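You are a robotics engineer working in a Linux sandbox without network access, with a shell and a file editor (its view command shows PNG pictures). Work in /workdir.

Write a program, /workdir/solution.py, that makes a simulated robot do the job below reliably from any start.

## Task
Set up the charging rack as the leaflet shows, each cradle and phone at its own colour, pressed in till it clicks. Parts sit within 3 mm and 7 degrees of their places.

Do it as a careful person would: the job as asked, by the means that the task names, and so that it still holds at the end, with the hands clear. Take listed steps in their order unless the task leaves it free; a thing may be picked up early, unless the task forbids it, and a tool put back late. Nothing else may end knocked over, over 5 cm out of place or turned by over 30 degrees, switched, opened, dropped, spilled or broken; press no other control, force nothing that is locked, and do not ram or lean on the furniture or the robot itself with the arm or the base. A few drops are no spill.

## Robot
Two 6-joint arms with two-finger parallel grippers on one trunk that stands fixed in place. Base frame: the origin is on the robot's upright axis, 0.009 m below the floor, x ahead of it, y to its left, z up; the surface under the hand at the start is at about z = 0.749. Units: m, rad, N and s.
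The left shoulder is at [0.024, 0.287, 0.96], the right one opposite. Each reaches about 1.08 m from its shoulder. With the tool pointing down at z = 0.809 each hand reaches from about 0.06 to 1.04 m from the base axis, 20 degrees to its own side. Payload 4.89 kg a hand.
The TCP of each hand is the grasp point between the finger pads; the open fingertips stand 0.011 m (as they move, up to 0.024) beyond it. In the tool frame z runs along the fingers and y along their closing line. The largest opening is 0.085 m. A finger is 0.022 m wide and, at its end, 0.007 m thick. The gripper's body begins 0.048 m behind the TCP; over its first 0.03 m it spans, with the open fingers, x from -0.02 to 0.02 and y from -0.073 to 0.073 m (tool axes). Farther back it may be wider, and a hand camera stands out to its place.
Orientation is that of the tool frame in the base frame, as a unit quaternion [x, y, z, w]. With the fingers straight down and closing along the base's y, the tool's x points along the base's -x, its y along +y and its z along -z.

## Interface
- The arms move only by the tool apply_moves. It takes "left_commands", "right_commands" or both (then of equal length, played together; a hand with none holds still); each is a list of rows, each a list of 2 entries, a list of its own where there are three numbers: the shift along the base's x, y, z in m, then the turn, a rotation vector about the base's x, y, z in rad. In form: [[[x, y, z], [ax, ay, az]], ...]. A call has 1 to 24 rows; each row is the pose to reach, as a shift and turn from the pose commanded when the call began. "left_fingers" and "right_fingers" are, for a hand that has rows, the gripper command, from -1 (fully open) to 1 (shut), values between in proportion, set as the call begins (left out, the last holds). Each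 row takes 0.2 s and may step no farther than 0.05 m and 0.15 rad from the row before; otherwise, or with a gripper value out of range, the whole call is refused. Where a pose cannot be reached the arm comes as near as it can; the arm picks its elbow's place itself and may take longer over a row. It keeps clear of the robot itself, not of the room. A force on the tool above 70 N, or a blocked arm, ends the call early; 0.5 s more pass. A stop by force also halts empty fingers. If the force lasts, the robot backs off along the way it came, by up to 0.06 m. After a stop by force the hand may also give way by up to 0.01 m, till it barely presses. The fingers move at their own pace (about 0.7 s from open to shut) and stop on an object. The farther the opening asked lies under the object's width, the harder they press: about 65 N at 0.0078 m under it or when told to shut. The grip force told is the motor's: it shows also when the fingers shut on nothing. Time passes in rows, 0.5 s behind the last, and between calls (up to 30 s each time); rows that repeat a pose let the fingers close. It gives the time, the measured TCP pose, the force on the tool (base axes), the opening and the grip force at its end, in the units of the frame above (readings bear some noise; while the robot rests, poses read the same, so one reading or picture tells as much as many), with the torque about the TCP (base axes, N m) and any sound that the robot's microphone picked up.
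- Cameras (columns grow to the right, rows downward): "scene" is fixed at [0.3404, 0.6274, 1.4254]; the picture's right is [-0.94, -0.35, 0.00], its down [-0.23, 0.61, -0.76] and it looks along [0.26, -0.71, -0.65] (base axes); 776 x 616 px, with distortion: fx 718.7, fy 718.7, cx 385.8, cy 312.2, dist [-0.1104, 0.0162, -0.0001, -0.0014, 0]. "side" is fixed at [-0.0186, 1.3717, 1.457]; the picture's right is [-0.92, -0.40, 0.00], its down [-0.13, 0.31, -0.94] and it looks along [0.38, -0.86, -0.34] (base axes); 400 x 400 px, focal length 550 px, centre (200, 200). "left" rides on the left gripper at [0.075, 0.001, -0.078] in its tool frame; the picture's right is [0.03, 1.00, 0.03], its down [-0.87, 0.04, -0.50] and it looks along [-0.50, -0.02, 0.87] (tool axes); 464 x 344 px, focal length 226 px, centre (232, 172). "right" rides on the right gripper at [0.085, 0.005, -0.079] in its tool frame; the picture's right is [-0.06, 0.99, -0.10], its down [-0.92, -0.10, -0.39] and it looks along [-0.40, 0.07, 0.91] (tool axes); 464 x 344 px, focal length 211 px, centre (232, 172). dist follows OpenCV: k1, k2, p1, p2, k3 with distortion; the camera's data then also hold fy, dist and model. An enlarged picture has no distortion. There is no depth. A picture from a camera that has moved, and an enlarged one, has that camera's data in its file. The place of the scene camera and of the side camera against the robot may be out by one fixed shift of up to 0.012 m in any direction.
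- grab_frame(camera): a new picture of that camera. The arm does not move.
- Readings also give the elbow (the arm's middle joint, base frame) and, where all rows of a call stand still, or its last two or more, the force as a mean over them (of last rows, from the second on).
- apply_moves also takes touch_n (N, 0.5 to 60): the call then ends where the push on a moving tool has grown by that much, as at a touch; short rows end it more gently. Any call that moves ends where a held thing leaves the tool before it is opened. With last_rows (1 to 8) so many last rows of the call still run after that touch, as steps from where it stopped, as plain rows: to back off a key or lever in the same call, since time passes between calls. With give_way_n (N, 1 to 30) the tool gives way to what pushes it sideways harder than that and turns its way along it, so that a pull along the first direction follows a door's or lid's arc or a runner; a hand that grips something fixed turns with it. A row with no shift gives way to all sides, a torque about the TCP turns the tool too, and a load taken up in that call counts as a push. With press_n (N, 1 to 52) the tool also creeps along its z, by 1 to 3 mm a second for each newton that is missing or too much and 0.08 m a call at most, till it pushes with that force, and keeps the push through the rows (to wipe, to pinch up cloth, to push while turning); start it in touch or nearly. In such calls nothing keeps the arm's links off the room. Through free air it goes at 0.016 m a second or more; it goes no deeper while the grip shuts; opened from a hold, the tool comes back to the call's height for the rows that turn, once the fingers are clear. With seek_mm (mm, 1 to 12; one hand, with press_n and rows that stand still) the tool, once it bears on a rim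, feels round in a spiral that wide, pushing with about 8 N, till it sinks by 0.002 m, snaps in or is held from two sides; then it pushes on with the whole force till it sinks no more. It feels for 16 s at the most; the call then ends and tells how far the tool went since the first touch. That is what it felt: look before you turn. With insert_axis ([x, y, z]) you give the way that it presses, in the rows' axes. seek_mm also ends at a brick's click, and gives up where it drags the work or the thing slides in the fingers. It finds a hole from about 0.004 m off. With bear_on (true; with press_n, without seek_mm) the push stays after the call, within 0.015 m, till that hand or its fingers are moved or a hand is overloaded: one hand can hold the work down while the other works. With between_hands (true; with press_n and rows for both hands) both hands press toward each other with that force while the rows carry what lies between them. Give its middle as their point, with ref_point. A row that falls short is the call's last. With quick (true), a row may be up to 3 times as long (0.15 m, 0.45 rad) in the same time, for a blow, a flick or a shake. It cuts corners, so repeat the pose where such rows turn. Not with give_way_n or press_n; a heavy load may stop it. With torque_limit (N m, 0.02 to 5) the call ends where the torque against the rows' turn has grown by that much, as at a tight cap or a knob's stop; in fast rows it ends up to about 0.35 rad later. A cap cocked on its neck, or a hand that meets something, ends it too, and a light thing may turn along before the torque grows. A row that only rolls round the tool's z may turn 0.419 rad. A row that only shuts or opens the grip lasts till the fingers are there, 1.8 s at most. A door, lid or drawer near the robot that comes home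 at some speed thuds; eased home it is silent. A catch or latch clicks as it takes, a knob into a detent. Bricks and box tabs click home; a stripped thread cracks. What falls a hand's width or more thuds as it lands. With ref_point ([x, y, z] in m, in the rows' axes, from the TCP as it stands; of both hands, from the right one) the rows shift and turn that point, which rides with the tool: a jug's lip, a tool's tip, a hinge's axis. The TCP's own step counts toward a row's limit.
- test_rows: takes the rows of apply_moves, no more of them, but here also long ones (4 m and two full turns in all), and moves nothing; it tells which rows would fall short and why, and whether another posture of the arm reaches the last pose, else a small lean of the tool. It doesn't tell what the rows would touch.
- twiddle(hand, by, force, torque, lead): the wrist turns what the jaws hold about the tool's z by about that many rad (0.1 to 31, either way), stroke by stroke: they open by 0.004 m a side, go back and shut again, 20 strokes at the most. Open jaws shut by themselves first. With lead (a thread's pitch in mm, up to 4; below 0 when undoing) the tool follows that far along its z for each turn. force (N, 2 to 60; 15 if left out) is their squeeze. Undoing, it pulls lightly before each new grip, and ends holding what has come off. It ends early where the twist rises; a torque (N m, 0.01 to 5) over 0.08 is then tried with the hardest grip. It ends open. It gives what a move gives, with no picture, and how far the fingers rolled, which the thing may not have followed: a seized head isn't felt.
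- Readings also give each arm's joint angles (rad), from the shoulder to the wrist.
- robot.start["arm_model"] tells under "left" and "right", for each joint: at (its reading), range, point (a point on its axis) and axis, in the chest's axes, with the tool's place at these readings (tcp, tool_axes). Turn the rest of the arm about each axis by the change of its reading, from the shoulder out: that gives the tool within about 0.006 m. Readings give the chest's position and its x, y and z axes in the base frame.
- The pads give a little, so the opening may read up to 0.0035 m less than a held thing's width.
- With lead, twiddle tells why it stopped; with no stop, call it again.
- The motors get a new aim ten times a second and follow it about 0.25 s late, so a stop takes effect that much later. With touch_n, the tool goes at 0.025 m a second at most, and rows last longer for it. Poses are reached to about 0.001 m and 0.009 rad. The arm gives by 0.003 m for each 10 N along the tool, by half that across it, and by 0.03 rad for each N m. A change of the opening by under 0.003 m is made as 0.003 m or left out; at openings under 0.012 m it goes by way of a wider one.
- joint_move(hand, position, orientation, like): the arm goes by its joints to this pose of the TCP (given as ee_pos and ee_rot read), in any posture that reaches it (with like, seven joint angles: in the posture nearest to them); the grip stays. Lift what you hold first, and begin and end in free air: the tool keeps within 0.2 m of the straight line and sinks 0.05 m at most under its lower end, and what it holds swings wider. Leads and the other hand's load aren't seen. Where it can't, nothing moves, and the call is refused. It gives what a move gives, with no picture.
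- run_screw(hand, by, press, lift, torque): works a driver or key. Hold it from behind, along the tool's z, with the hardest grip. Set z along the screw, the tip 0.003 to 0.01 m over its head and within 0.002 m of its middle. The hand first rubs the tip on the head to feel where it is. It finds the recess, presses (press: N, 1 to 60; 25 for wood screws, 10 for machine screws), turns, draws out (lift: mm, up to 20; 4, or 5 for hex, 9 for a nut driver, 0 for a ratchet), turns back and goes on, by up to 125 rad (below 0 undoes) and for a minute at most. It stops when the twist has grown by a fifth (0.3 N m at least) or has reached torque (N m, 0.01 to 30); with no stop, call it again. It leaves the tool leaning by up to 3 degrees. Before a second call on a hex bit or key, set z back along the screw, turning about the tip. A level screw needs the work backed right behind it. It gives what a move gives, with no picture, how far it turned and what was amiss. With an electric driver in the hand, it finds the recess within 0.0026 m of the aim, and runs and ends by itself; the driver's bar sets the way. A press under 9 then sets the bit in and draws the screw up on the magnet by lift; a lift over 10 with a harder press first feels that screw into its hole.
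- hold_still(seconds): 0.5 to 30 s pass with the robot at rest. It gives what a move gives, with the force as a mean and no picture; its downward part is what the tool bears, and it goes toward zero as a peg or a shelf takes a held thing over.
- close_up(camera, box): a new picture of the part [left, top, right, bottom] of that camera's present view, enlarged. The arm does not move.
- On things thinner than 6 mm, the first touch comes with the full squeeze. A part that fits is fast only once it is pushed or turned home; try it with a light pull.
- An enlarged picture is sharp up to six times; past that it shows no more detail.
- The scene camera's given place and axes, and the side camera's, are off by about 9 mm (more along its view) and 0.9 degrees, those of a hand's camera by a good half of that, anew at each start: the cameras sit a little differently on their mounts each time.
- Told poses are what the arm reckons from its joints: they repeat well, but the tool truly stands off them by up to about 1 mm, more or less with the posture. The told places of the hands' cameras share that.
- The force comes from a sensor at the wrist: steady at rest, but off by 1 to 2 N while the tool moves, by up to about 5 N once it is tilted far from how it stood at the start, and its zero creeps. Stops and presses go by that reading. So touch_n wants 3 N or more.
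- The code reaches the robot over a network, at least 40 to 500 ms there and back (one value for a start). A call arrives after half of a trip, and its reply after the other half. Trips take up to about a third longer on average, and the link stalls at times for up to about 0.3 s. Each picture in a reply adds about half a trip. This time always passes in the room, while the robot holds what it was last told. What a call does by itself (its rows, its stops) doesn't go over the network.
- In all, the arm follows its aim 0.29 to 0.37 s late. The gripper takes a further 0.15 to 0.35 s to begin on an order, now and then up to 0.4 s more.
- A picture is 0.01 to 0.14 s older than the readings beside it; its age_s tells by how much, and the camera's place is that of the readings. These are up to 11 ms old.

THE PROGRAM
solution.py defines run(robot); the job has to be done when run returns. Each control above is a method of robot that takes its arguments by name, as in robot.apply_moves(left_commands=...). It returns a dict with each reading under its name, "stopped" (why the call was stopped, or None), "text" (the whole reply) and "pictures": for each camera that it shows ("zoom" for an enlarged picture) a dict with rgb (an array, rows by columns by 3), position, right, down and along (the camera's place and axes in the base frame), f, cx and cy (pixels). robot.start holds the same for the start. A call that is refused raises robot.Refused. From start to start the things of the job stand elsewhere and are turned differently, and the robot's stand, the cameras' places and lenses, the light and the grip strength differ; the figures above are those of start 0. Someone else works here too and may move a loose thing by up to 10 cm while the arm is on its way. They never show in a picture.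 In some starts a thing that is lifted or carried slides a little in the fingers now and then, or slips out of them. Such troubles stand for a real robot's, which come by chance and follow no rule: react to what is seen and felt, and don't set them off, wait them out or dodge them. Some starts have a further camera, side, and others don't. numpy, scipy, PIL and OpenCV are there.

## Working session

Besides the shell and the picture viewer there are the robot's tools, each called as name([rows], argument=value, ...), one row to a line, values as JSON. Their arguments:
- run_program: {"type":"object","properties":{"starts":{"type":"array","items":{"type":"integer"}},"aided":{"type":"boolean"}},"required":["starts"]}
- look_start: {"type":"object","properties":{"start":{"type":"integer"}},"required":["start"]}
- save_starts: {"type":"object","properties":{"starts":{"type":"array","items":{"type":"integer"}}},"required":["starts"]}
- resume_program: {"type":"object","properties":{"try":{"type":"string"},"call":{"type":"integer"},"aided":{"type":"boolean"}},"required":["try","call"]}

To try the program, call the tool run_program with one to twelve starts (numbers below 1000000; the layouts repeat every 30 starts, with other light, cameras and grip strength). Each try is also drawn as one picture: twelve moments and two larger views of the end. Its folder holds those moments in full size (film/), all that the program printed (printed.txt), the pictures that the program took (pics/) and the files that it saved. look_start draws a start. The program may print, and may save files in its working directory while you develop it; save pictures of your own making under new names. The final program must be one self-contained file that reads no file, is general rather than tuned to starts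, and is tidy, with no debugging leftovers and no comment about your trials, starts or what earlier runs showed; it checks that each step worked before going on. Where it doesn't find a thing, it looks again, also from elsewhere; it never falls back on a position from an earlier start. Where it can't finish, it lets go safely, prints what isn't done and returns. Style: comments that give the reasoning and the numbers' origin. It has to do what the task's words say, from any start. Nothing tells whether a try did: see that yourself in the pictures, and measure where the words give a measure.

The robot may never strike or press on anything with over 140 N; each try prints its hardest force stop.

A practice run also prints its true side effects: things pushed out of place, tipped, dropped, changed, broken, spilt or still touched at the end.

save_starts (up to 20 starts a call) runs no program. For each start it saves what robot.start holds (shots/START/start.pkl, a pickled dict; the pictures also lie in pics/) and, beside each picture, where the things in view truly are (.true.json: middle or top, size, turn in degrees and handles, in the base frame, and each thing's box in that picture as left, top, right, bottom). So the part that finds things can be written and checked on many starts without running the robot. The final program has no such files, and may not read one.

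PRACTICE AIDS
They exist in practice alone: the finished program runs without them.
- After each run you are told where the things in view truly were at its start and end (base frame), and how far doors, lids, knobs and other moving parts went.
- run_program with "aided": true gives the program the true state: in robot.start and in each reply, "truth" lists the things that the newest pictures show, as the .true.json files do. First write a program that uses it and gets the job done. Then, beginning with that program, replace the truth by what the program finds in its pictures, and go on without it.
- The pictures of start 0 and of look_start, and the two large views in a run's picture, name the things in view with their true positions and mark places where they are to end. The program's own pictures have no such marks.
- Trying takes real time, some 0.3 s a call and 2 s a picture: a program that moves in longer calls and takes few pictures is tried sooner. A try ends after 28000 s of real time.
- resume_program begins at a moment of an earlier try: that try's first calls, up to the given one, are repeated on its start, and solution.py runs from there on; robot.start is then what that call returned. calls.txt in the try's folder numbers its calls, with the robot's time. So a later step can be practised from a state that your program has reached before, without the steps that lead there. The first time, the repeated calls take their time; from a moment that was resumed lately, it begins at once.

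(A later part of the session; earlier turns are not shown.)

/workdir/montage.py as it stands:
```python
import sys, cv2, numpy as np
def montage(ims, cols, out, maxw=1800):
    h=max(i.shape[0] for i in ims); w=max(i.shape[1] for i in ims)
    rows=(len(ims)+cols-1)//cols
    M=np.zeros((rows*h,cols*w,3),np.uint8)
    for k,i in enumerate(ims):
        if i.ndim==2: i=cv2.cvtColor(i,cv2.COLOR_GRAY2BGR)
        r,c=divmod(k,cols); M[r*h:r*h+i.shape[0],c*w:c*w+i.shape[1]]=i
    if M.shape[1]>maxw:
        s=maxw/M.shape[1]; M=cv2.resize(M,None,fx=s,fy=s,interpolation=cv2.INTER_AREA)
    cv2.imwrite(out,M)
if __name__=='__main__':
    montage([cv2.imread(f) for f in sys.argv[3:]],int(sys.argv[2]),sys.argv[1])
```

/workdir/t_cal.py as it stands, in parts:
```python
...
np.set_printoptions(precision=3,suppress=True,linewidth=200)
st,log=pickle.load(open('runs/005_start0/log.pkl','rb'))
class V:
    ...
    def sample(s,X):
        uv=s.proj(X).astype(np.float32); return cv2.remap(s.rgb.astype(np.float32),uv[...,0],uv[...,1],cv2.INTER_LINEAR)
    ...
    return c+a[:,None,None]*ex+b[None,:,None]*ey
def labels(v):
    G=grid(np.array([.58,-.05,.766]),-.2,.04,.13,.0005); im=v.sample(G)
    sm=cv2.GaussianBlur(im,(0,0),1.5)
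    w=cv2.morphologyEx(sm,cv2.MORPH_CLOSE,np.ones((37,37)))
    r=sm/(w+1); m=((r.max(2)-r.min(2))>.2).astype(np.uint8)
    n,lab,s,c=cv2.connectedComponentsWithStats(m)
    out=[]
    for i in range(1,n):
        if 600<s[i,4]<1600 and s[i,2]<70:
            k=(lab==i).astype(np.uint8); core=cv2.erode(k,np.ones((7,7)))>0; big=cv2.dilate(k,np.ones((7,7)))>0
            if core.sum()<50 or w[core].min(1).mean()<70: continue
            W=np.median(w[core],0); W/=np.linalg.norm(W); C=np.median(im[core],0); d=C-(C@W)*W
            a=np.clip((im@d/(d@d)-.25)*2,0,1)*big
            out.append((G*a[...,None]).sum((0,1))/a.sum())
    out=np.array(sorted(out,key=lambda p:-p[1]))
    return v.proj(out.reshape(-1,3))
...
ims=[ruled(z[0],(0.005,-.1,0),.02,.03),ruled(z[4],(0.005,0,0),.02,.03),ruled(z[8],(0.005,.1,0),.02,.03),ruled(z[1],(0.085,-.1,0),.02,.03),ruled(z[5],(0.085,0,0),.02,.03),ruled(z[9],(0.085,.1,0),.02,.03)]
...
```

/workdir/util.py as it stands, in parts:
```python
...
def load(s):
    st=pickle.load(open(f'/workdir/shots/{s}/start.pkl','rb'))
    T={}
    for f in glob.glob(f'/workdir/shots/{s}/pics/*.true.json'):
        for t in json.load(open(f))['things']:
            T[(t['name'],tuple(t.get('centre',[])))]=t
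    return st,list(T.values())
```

```bash
cd /workdir; python3 - <<'EOF'
import pickle,cv2
from montage import montage
st,log=pickle.load(open('runs/006_start0/log.pkl','rb'))
montage([l[2]['rgb'][:,:,::-1] for l in log if l[0] in('above','near','held','hover')],4,'tmp/a.png',2000)
print([l[3]['chest position'] for l in log[::3]])
EOF
```

```text
[[0.0001, 0.0, 0.96], [0.0001, -0.0001, 0.96], [0.0001, -0.0001, 0.96], [0.0001, -0.0, 0.9601], [0.0001, 0.0001, 0.9601], [0.0001, 0.0001, 0.9601], [0.0, 0.0, 0.9601], [0.0, 0.0, 0.9601], [0.0, 0.0, 0.9601]]
```

View /workdir/tmp/a.png

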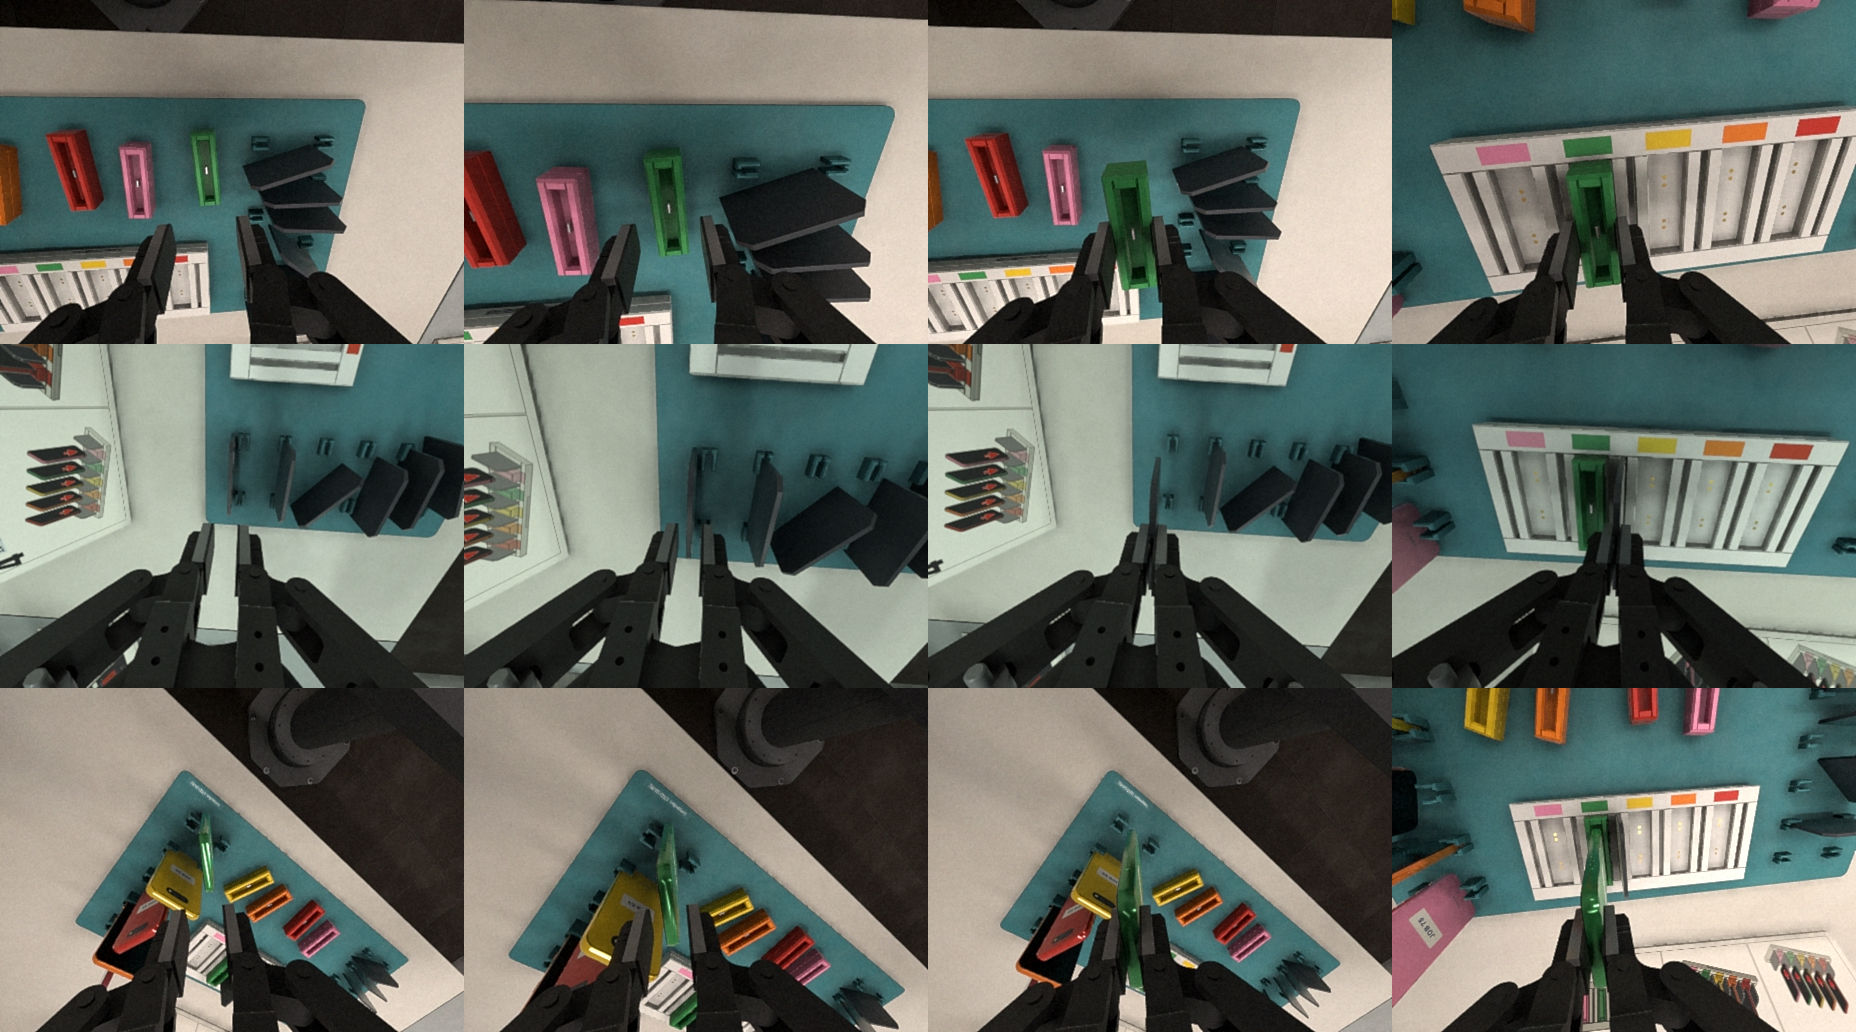

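```bash
cd /workdir; cat > solution.py <<'EOF'
import numpy as np, time, pickle
from scipy.spatial.transform import Rotation as Rot
np.set_printoptions(precision=2,suppress=True,linewidth=200)
def run(robot):
    st = robot.hold_still(seconds=.5)
    DOWN=Rot.from_quat([0,1,0,0])
    log=[]; last={'r':st}; keys=set(st)
    def go(h,p,R,settle=1,step=0.045,say=None,**kw):
        r=last['r']; p0,R0=np.array(r[h+'_ee_pos']),Rot.from_quat(r[h+'_ee_rot']); d=np.array(p)-p0; w=(R*R0.inv()).as_rotvec()
        n=int(max(np.linalg.norm(d)/step,np.linalg.norm(w)/0.14))+1
        rows=[[list(d*(i+1)/n),list(w*(i+1)/n)] for i in range(n)]
        rows+=[rows[-1]]*settle
        r=robot.apply_moves(**{h+'_commands':rows[:24]},**kw); last['r']=r
        new={k:v for k,v in r.items() if k not in keys and 'mean force' not in k and 'allow' not in k}
        if say: print(say,r['t'],r['stopped'],1000*(np.array(r[h+'_ee_pos'])-p),r[h+'_force'],r[h+'_width'],new)
        return r
    def pic(h,tag):
        p=robot.grab_frame(camera=h)['pictures'][h]
        log.append((tag,h,p,last['r'])); return p
    def zoom(h,p,X,k,tag):
        d=np.array(X)-p['position']; u=p['cx']+p['f']*d@p['right']/(d@p['along']); v=p['cy']+p['f']*d@p['down']/(d@p['along'])
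        w,hh=232/k,172/k; u=np.clip(u,w,464-w); v=np.clip(v,hh,344-hh)
        z=robot.close_up(camera=h,box=[int(u-w),int(v-hh),int(u+w),int(v+hh)])['pictures']['zoom']
        log.append((tag,h,z,last['r']))
    Y=-0.2135; s=.9517
    ex=np.array([np.cos(Y),np.sin(Y),0]); ey=np.array([-np.sin(Y),np.cos(Y),0]); ez=np.array([0,0,1.])
    C=np.array([.5810,-.0467,.7733])+.0492*s*ex
    RZ=lambda a:Rot.from_rotvec([0,0,a])*DOWN
    h='right'
    P=C-.048*s*ey; P[2]=.903
    go(h,P-.1*ey+.07*ez,RZ(Y),right_fingers=1,settle=4)
    for depth,guess in((.003,.008),(.006,.012),(.009,.014),(.014,.016),(.02,.02),(.028,.024),(.036,.028),(.045,.034)):
        q=P-(.0043+guess+.006)*ey+(.0245-depth)*ez
        go(h,q,RZ(Y))
        r=go(h,q+.02*ey,RZ(Y),step=.001,touch_n=3,say='touch' if depth<.004 else None)
        print('depth',depth,'outer',1000*((P-r[h+'_ee_pos'])@ey-.0043),r[h+'_force'],r['stopped'] is not None)
        go(h,q-.008*ey,RZ(Y),say='back' if depth<.004 else None)
    go(h,P-.05*ey+.05*ez,RZ(Y)); go(h,P+.03*ez,RZ(Y))
    r=go(h,P+.015*ez,RZ(Y),step=.001,touch_n=3,say='top'); print(r[h+'_ee_pos'])
    r=go(h,np.array(r[h+'_ee_pos']),RZ(Y),settle=7,press_n=30,say='press'); print(r[h+'_ee_pos'],r['right_mean force'])
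    r=go(h,P+.06*ez,RZ(Y),say='up')
    G=np.array([0.5,-0.1,1.05])
    go('left',[0.5,0.3,1.1],DOWN)
    go('right',G,RZ(np.pi/2),right_fingers=.2)
    R=Rot.from_rotvec([-1.2,0,0])*RZ(-np.pi/2)
    go('left',[0.5,0.3,1.1],RZ(-np.pi/2),left_fingers=-1)
    go('left',G+[0,0.4,0.05]-R.apply([.076,0,-.077]),R,settle=3)
    for a in(np.pi/2,0):
        go('right',G,RZ(a),settle=3)
        p=pic('left','grip'); zoom('left',p,G+[0,0,0.1],2.2,'gripz'); zoom('left',p,G+[0,0,0.02],5.5,'gripz')
    pickle.dump((st,log),open('log.pkl','wb'))
EOF
tail -2 runs/006_start0/calls.txt
```

```text
139 198.6 s apply_moves
140 199.0 s grab_frame
```

resume_program(try="006_start0", call=140)

```text
start 0: the program ran to its end; ended at 302 s after 43 calls; force stops 0; side effects: none; picture: runs/007_start0/film.png
truly, at the start (base frame, m): grey divider middle [0.509, 0.177, 0.783], turned -174.0 degrees; grey divider middle [0.539, 0.186, 0.783], turned 168.0 degrees; grey divider middle [0.57, 0.191, 0.783], turned 163.0 degrees; grey divider middle [0.625, 0.181, 0.783], turned 127.0 degrees; grey divider middle [0.667, 0.159, 0.783], turned 168.0 degrees; grey divider middle [0.72, 0.144, 0.783], turned 169.0 degrees; red cradle middle [0.476, -0.017, 0.766], turned 79.0 degrees; red phone middle [0.516, -0.262, 0.817], turned 57.0 degrees; orange cradle middle [0.472, -0.093, 0.766], turned -117.0 degrees; orange phone middle [0.564, -0.267, 0.817], turned 168.0 degrees; yellow cradle middle [0.455, -0.142, 0.766], turned -125.0 degrees; yellow phone middle [0.461, -0.245, 0.817], turned -12.0 degrees; green cradle middle [0.501, 0.103, 0.766], turned -98.0 degrees; green phone middle [0.41, -0.234, 0.817], turned -58.0 degrees; pink cradle middle [0.499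, 0.034, 0.766], turned 75.0 degrees; pink phone middle [0.626, -0.276, 0.817], turned -96.0 degrees
truly, at the end (base frame, m): grey divider middle [0.509, 0.177, 0.783], turned -174.0 degrees; grey divider middle [0.539, 0.186, 0.783], turned 168.0 degrees; grey divider middle [0.57, 0.191, 0.783], turned 163.0 degrees; grey divider middle [0.626, 0.181, 0.783], turned 127.0 degrees; grey divider middle [0.667, 0.159, 0.783], turned 168.0 degrees; grey divider middle [0.625, -0.071, 0.794], turned 78.0 degrees; red cradle middle [0.476, -0.017, 0.766], turned 79.0 degrees; red phone middle [0.517, -0.262, 0.817], turned 57.0 degrees; orange cradle middle [0.472, -0.093, 0.766], turned -117.0 degrees; orange phone middle [0.564, -0.267, 0.817], turned 168.0 degrees; yellow cradle middle [0.456, -0.142, 0.766], turned -125.0 degrees; yellow phone middle [0.462, -0.245, 0.817], turned -12.0 degrees; green cradle middle [0.621, -0.091, 0.777], turned -102.0 degrees; green phone middle [0.621, -0.091, 0.84], turned -102.0 degrees; pink cradle middle [0.499, 0.034, 0.766], turned 75.0 degrees; pink phone middle [0.626, -0.276, 0.817], turned -96.0 degrees
touch 210.0 None [ 0.46 -0.3  -0.2 ] [0.3, 0.5, -0.4] 0.0 {'heard': 'pop'}
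depth 0.003 outer -5.8079248064016005 [0.3, 0.5, -0.4] False
back 211.4 None [-0.31 -0.43  0.5 ] [-0.1, 0.7, 0.0] 0.0 {'heard': 'snap'}
depth 0.006 outer -2.103733627918187 [0.4, -0.2, -0.1] False
depth 0.009 outer 0.05929290948596816 [-1.0, -1.6, 0.9] False
depth 0.014 outer 2.4000361567932167 [0.0, 0.1, 0.4] False
depth 0.02 outer 6.534075987476524 [0.3, 0.1, 0.1] False
depth 0.028 outer 9.796761364150369 [-0.1, 0.1, -0.3] False
depth 0.036 outer 14.113283416144062 [-0.1, 0.1, 0.0] False
depth 0.045 outer 20.16774886474937 [-0.1, 0.4, 0.5] False
top 275.4 stopped in row 15 (right hand): the force on the tool changed by as much as was asked; the commanded pose now lies on the row's line, as far along as the tool got [0.02 0.27 2.9 ] [-0.3, 0.2, 0.7] 0.0 {'stopped in row 15 (right hand)': "the force on the tool changed by as much as was asked; the commanded pose now lies on the row's line, as far along as the tool got"}
[0.6171, -0.101, 0.9209]
press 278.1 None [0.3 0.2 0. ] [-5.7, -2.8, 31.0] 0.0 {}
[0.6174, -0.1008, 0.9209] [-3.83, -2.21, 27.63]
up 279.5 None [ -0.78  -0.43 -13.6 ] [0.5, 0.5, 0.0] 0.0 {}
```

```bash
cd /workdir; cat > t_meas.py <<'EOF'
import pickle,cv2,numpy as np
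from scipy.spatial.transform import Rotation as Rot
from montage import montage
src=open('t_cal.py').read(); exec(src[src.index('class V'):src.index('def labels')])
E={'right':np.array([6.0,5.3,4.8,9.7,-9.1,1.5,0])/1000,'left':np.array([4.5,2.8,-11.9,6.2,1.1,-12.5,0])/1000}
def ruled(v,org,down,right,r0,r1,c0,c1,step,gain=1.2,tick=10):
    a=np.arange(r0,r1,step);b=np.arange(c0,c1,step)
    G=np.array(org)+(a[:,None,None]*np.array(down)+b[None,:,None]*np.array(right))/1000
    im=np.clip(v.sample(G)[:,:,::-1]*gain,0,255).astype(np.uint8).copy()
    for k in range(-1000,1000,tick):
        j=int(round((k-c0)/step)); i=int(round((k-r0)/step))
        cv2.putText(im,str(k),(j-10,12),0,.38,(0,255,255)); cv2.putText(im,str(k),(2,i+5),0,.38,(0,255,255))
        if 0<=j<im.shape[1]: im[::4,j]=(0,0,255)
        if 0<=i<im.shape[0]: im[i,::4]=(0,0,255)
    return im
Y=-0.2135; s=.9517
ex=np.array([np.cos(Y),np.sin(Y),0]); ey=np.array([-np.sin(Y),np.cos(Y),0]); ez=np.array([0,0,1.])
C=np.array([.5810,-.0467,.7543])+.0492*s*ex
if __name__=='__main__':
    st,log=pickle.load(open('runs/007_start0/log.pkl','rb'))
    z=[l for l in log if l[0]=='gripz']; ims=[]
    for k,l in enumerate(z):
        a=(-200,40,-110,110,.5,2,20) if k%2==0 else (-70,30,-25,65,.2,2,10)
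        ims.append(ruled(V(l[2],E['left']),l[3]['right_ee_pos'],[0,0,-1],[-1,0,0],*a))
    st,log=pickle.load(open('runs/005_start0/log.pkl','rb'))
    ims2=[ruled(V(log[0][2],E['right']),C,ex,ey,-200,250,-340,340,.9,1.2,50),cv2.imread(sorted(__import__('glob').glob('runs/007_start0/film/*'))[0])[100:600,150:650],cv2.imread(sorted(__import__('glob').glob('runs/007_start0/film/*'))[-1])[100:600,150:650]]
    A=np.hstack([i[:480] for i in ims]);B=np.hstack(ims2)
    montage([A,B],1,'tmp/a.png',2000)
EOF
python3 t_meas.py
```

```text
Traceback (most recent call last):
  File "/workdir/t_meas.py", line 27, in <module>
    A=np.hstack([i[:480] for i in ims]);B=np.hstack(ims2)
                                          ~~~~~~~~~^^^^^^
ValueError: all the input array dimensions except for the concatenation axis must match exactly, but along dimension 0, the array at index 0 has size 500 and the array at index 1 has size 300
```

View /workdir/tmp/a.png

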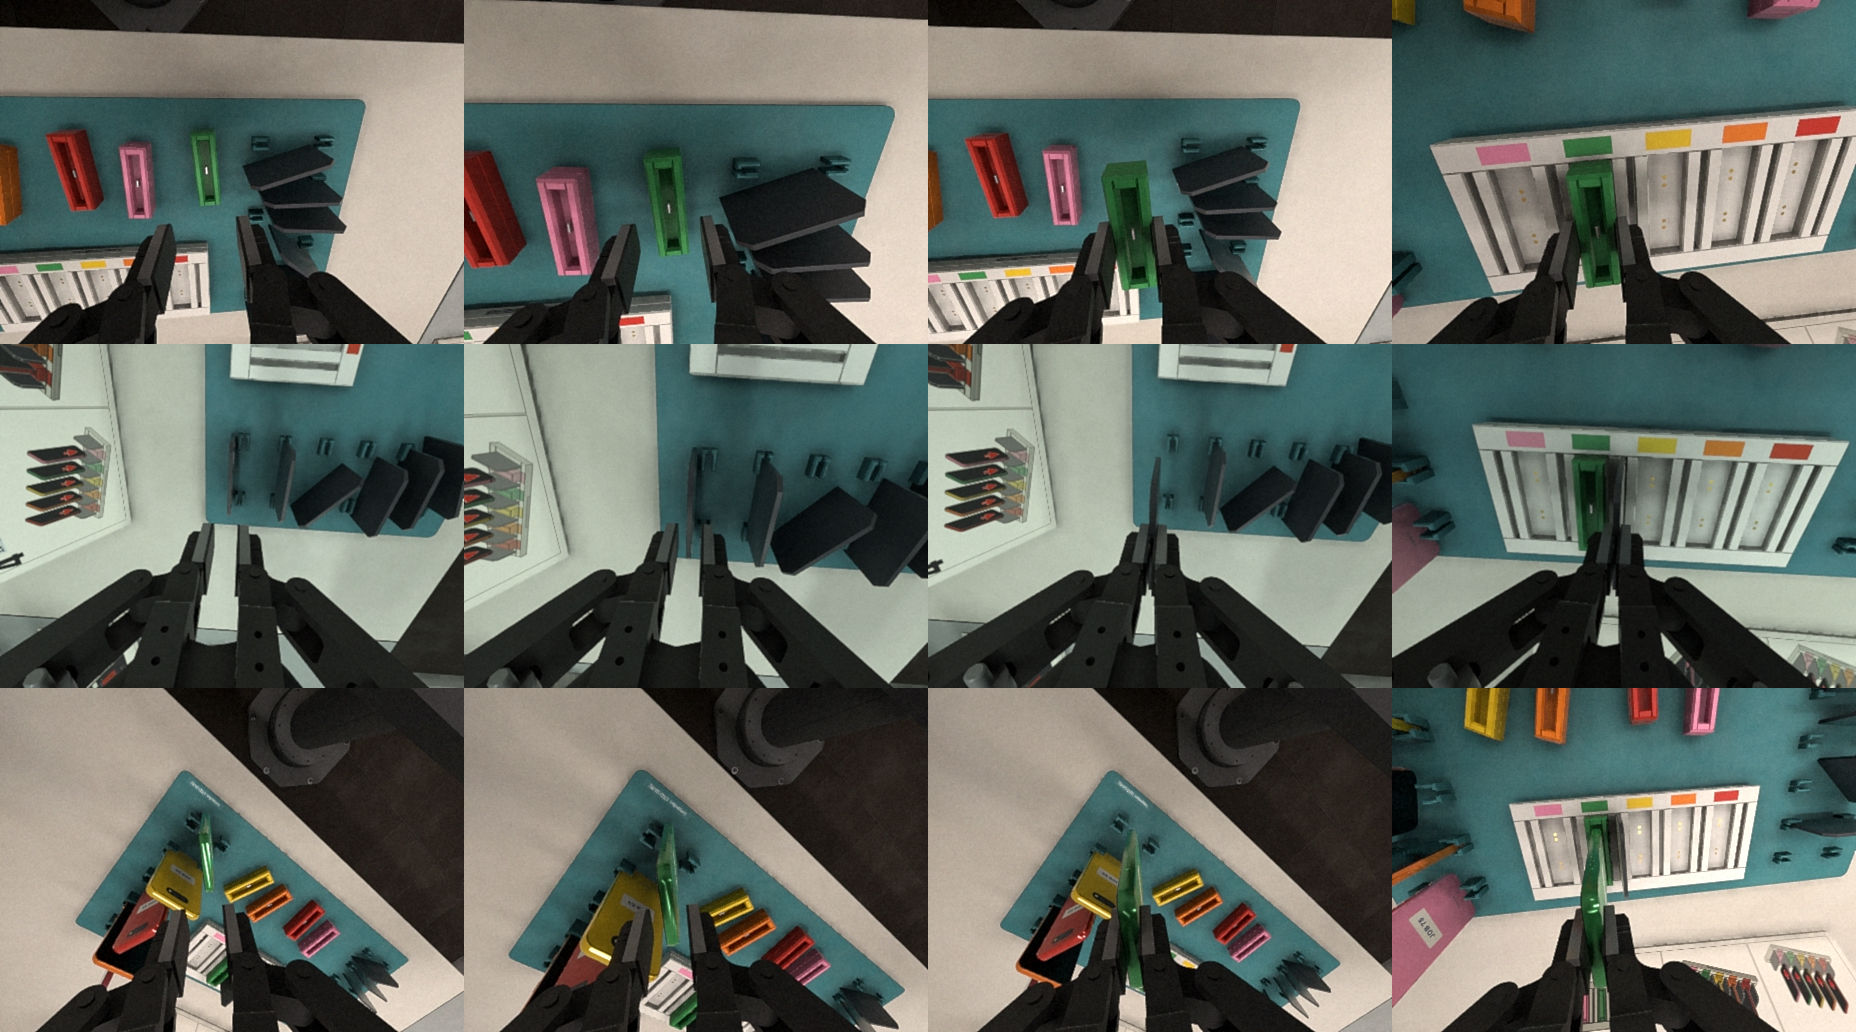

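```bash
cd /workdir; rm tmp/a.png; sed -i 's/B=np.hstack(ims2)/B=np.hstack([ims2[0]]+[cv2.resize(i[:200,:200],(500,500)) for i in ims2[1:]])/' t_meas.py; python3 t_meas.py
```

```text
(no output)
```

View /workdir/tmp/a.png

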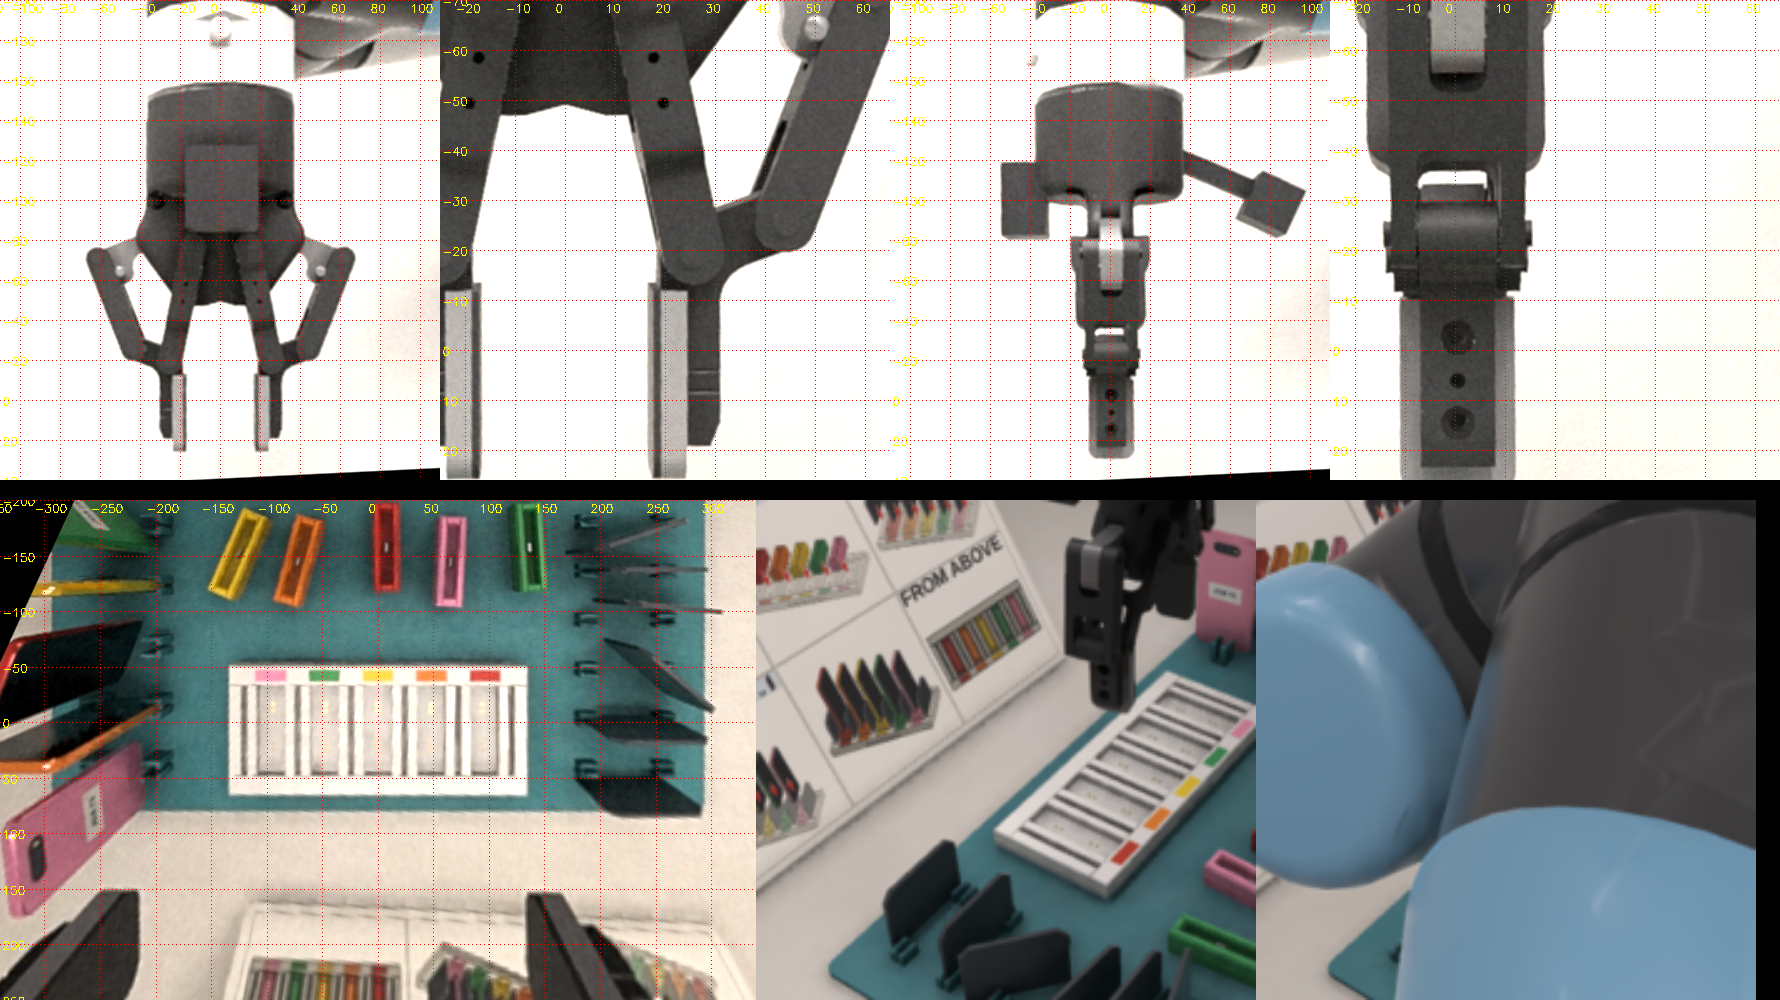

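```bash
cd /workdir; python3 - <<'EOF'
src=open('solution.py').read()
src=src[:src.index("    P=C-.048")]+'''
    go('left',[0.4,0.42,1.1],DOWN)
    go(h,C+.2*ez+.04*ex,RZ(Y),right_fingers=1,settle=4); pic(h,'rack')
    P=C-.31*ex; P[2]=.7515; R=RZ(Y+np.pi/2)
    go(h,P+.2*ez,R)
    go(h,P+.075*ex+.04*ez,R); pic(h,'edge')
    r=go(h,P+.075*ex+.02*ez,R,step=.001,touch_n=3,say='table'); P[2]=r[h+'_ee_pos'][2]; print(P)
    go(h,P+.075*ex+.02*ez,R);go(h,P+.02*ez,R)
    go(h,P-.004*ez,R)
    r=go(h,P-.004*ez+.06*ex,R,step=.003,touch_n=3); P=P+((r[h+'_ee_pos']-P)@ex)*ex; print(P,(P-C)@ex)
    go(h,P-.004*ez-.012*ex,R)
    for depth,guess in((.003,.0),(.005,.004),(.007,.006),(.010,.007),(.014,.009),(.02,.012),(.028,.014),(.036,.016),(.045,.024)):
        q=P-(guess+.004)*ex-depth*ez
        go(h,q,R)
        r=go(h,q+.02*ex,R,step=.001,touch_n=4)
        print('depth',depth,'outer',1000*((P-r[h+'_ee_pos'])@ex),r[h+'_force'],r['stopped'] is not None)
        go(h,q-.008*ex,R)
    go(h,P+.05*ez-.03*ex,R)
    pickle.dump((st,log),open('log.pkl','wb'))
'''
open('solution.py','w').write(src)
EOF
tail -1 runs/007_start0/calls.txt
```

```text
183 301.6 s close_up
```

resume_program(try="007_start0", call=180)

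```text
start 0: the program ran to its end; ended at 387 s after 41 calls; force stops 0; side effects: none; picture: runs/008_start0/film.png
truly, at the start (base frame, m): grey divider middle [0.509, 0.177, 0.783], turned -174.0 degrees; grey divider middle [0.539, 0.186, 0.783], turned 168.0 degrees; grey divider middle [0.57, 0.191, 0.783], turned 163.0 degrees; grey divider middle [0.625, 0.181, 0.783], turned 127.0 degrees; grey divider middle [0.667, 0.159, 0.783], turned 168.0 degrees; grey divider middle [0.72, 0.144, 0.783], turned 169.0 degrees; red cradle middle [0.476, -0.017, 0.766], turned 79.0 degrees; red phone middle [0.516, -0.262, 0.817], turned 57.0 degrees; orange cradle middle [0.472, -0.093, 0.766], turned -117.0 degrees; orange phone middle [0.564, -0.267, 0.817], turned 168.0 degrees; yellow cradle middle [0.455, -0.142, 0.766], turned -125.0 degrees; yellow phone middle [0.461, -0.245, 0.817], turned -12.0 degrees; green cradle middle [0.501, 0.103, 0.766], turned -98.0 degrees; green phone middle [0.41, -0.234, 0.817], turned -58.0 degrees; pink cradle middle [0.499, 0.034, 0.766], turned 75.0 degrees; pink phone middle [0.626, -0.276, 0.817], turned -96.0 degrees
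truly, at the end (base frame, m): grey divider middle [0.509, 0.177, 0.783], turned -174.0 degrees; grey divider middle [0.539, 0.186, 0.783], turned 168.0 degrees; grey divider middle [0.57, 0.191, 0.783], turned 163.0 degrees; grey divider middle [0.626, 0.181, 0.783], turned 127.0 degrees; grey divider middle [0.667, 0.159, 0.783], turned 168.0 degrees; grey divider middle [0.625, -0.071, 0.794], turned 78.0 degrees; red cradle middle [0.476, -0.017, 0.766], turned 79.0 degrees; red phone middle [0.517, -0.262, 0.817], turned 57.0 degrees; orange cradle middle [0.472, -0.093, 0.766], turned -117.0 degrees; orange phone middle [0.564, -0.267, 0.817], turned 168.0 degrees; yellow cradle middle [0.456, -0.142, 0.766], turned -125.0 degrees; yellow phone middle [0.462, -0.245, 0.817], turned -12.0 degrees; green cradle middle [0.621, -0.091, 0.777], turned -102.0 degrees; green phone middle [0.621, -0.091, 0.84], turned -102.0 degrees; pink cradle middle [0.499, 0.034, 0.766], turned 75.0 degrees; pink phone middle [0.626, -0.276, 0.817], turned -96.0 degrees
table 320.7 stopped in row 22 (right hand): the force on the tool changed by as much as was asked; the commanded pose now lies on the row's line, as far along as the tool got [ 0.6  -0.07  0.8 ] [0.1, 0.4, 0.8] 0.0 {'stopped in row 22 (right hand)': "the force on the tool changed by as much as was asked; the commanded pose now lies on the row's line, as far along as the tool got"}
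[0.32 0.01 0.77]
[0.35 0.   0.77] -0.2818471071407024
depth 0.003 outer 0.02595368383161133 [-0.6, 0.6, -0.2] True
depth 0.005 outer 0.04714185625593222 [-1.1, 0.6, -0.1] True
depth 0.007 outer 5.013605615201258 [-0.6, 0.1, 0.0] True
depth 0.01 outer 6.067442290521101 [-0.8, 0.6, 0.6] True
depth 0.014 outer 6.598466293435279 [-0.9, 0.3, -0.2] True
depth 0.02 outer 6.6196544658596 [-0.9, 1.1, -0.2] True
depth 0.028 outer 6.649053968792429 [-1.1, 0.2, 0.1] True
depth 0.036 outer 7.583972940074856 [-0.6, 0.7, 0.4] True
depth 0.045 outer 18.647278492474072 [-0.2, 0.3, 1.3] True
```

```bash
cd /workdir; ls . runs; python3 - <<'EOF'
from t_meas import *
st,log=pickle.load(open('runs/008_start0/log.pkl','rb'))
st,log0=pickle.load(open('runs/005_start0/log.pkl','rb'))
a=ruled(V(log0[1][2],E['right']),C+.019*ez,ex,ey,-70,70,-160,160,.4,1.1,20)
b=ruled(V(log[0][2],E['right']),C+.019*ez,ex,ey,-70,70,-160,160,.4,1.1,20)
montage([a,b],2,'tmp/a.png',2000)
EOF
```

```text
.:
montage.py
pics
runs
shots
solution.py
start0
t_cal.py
t_meas.py
tmp
util.py

runs:
002_start0
004_start0
005_start0
006_start0
007_start0
008_start0
```

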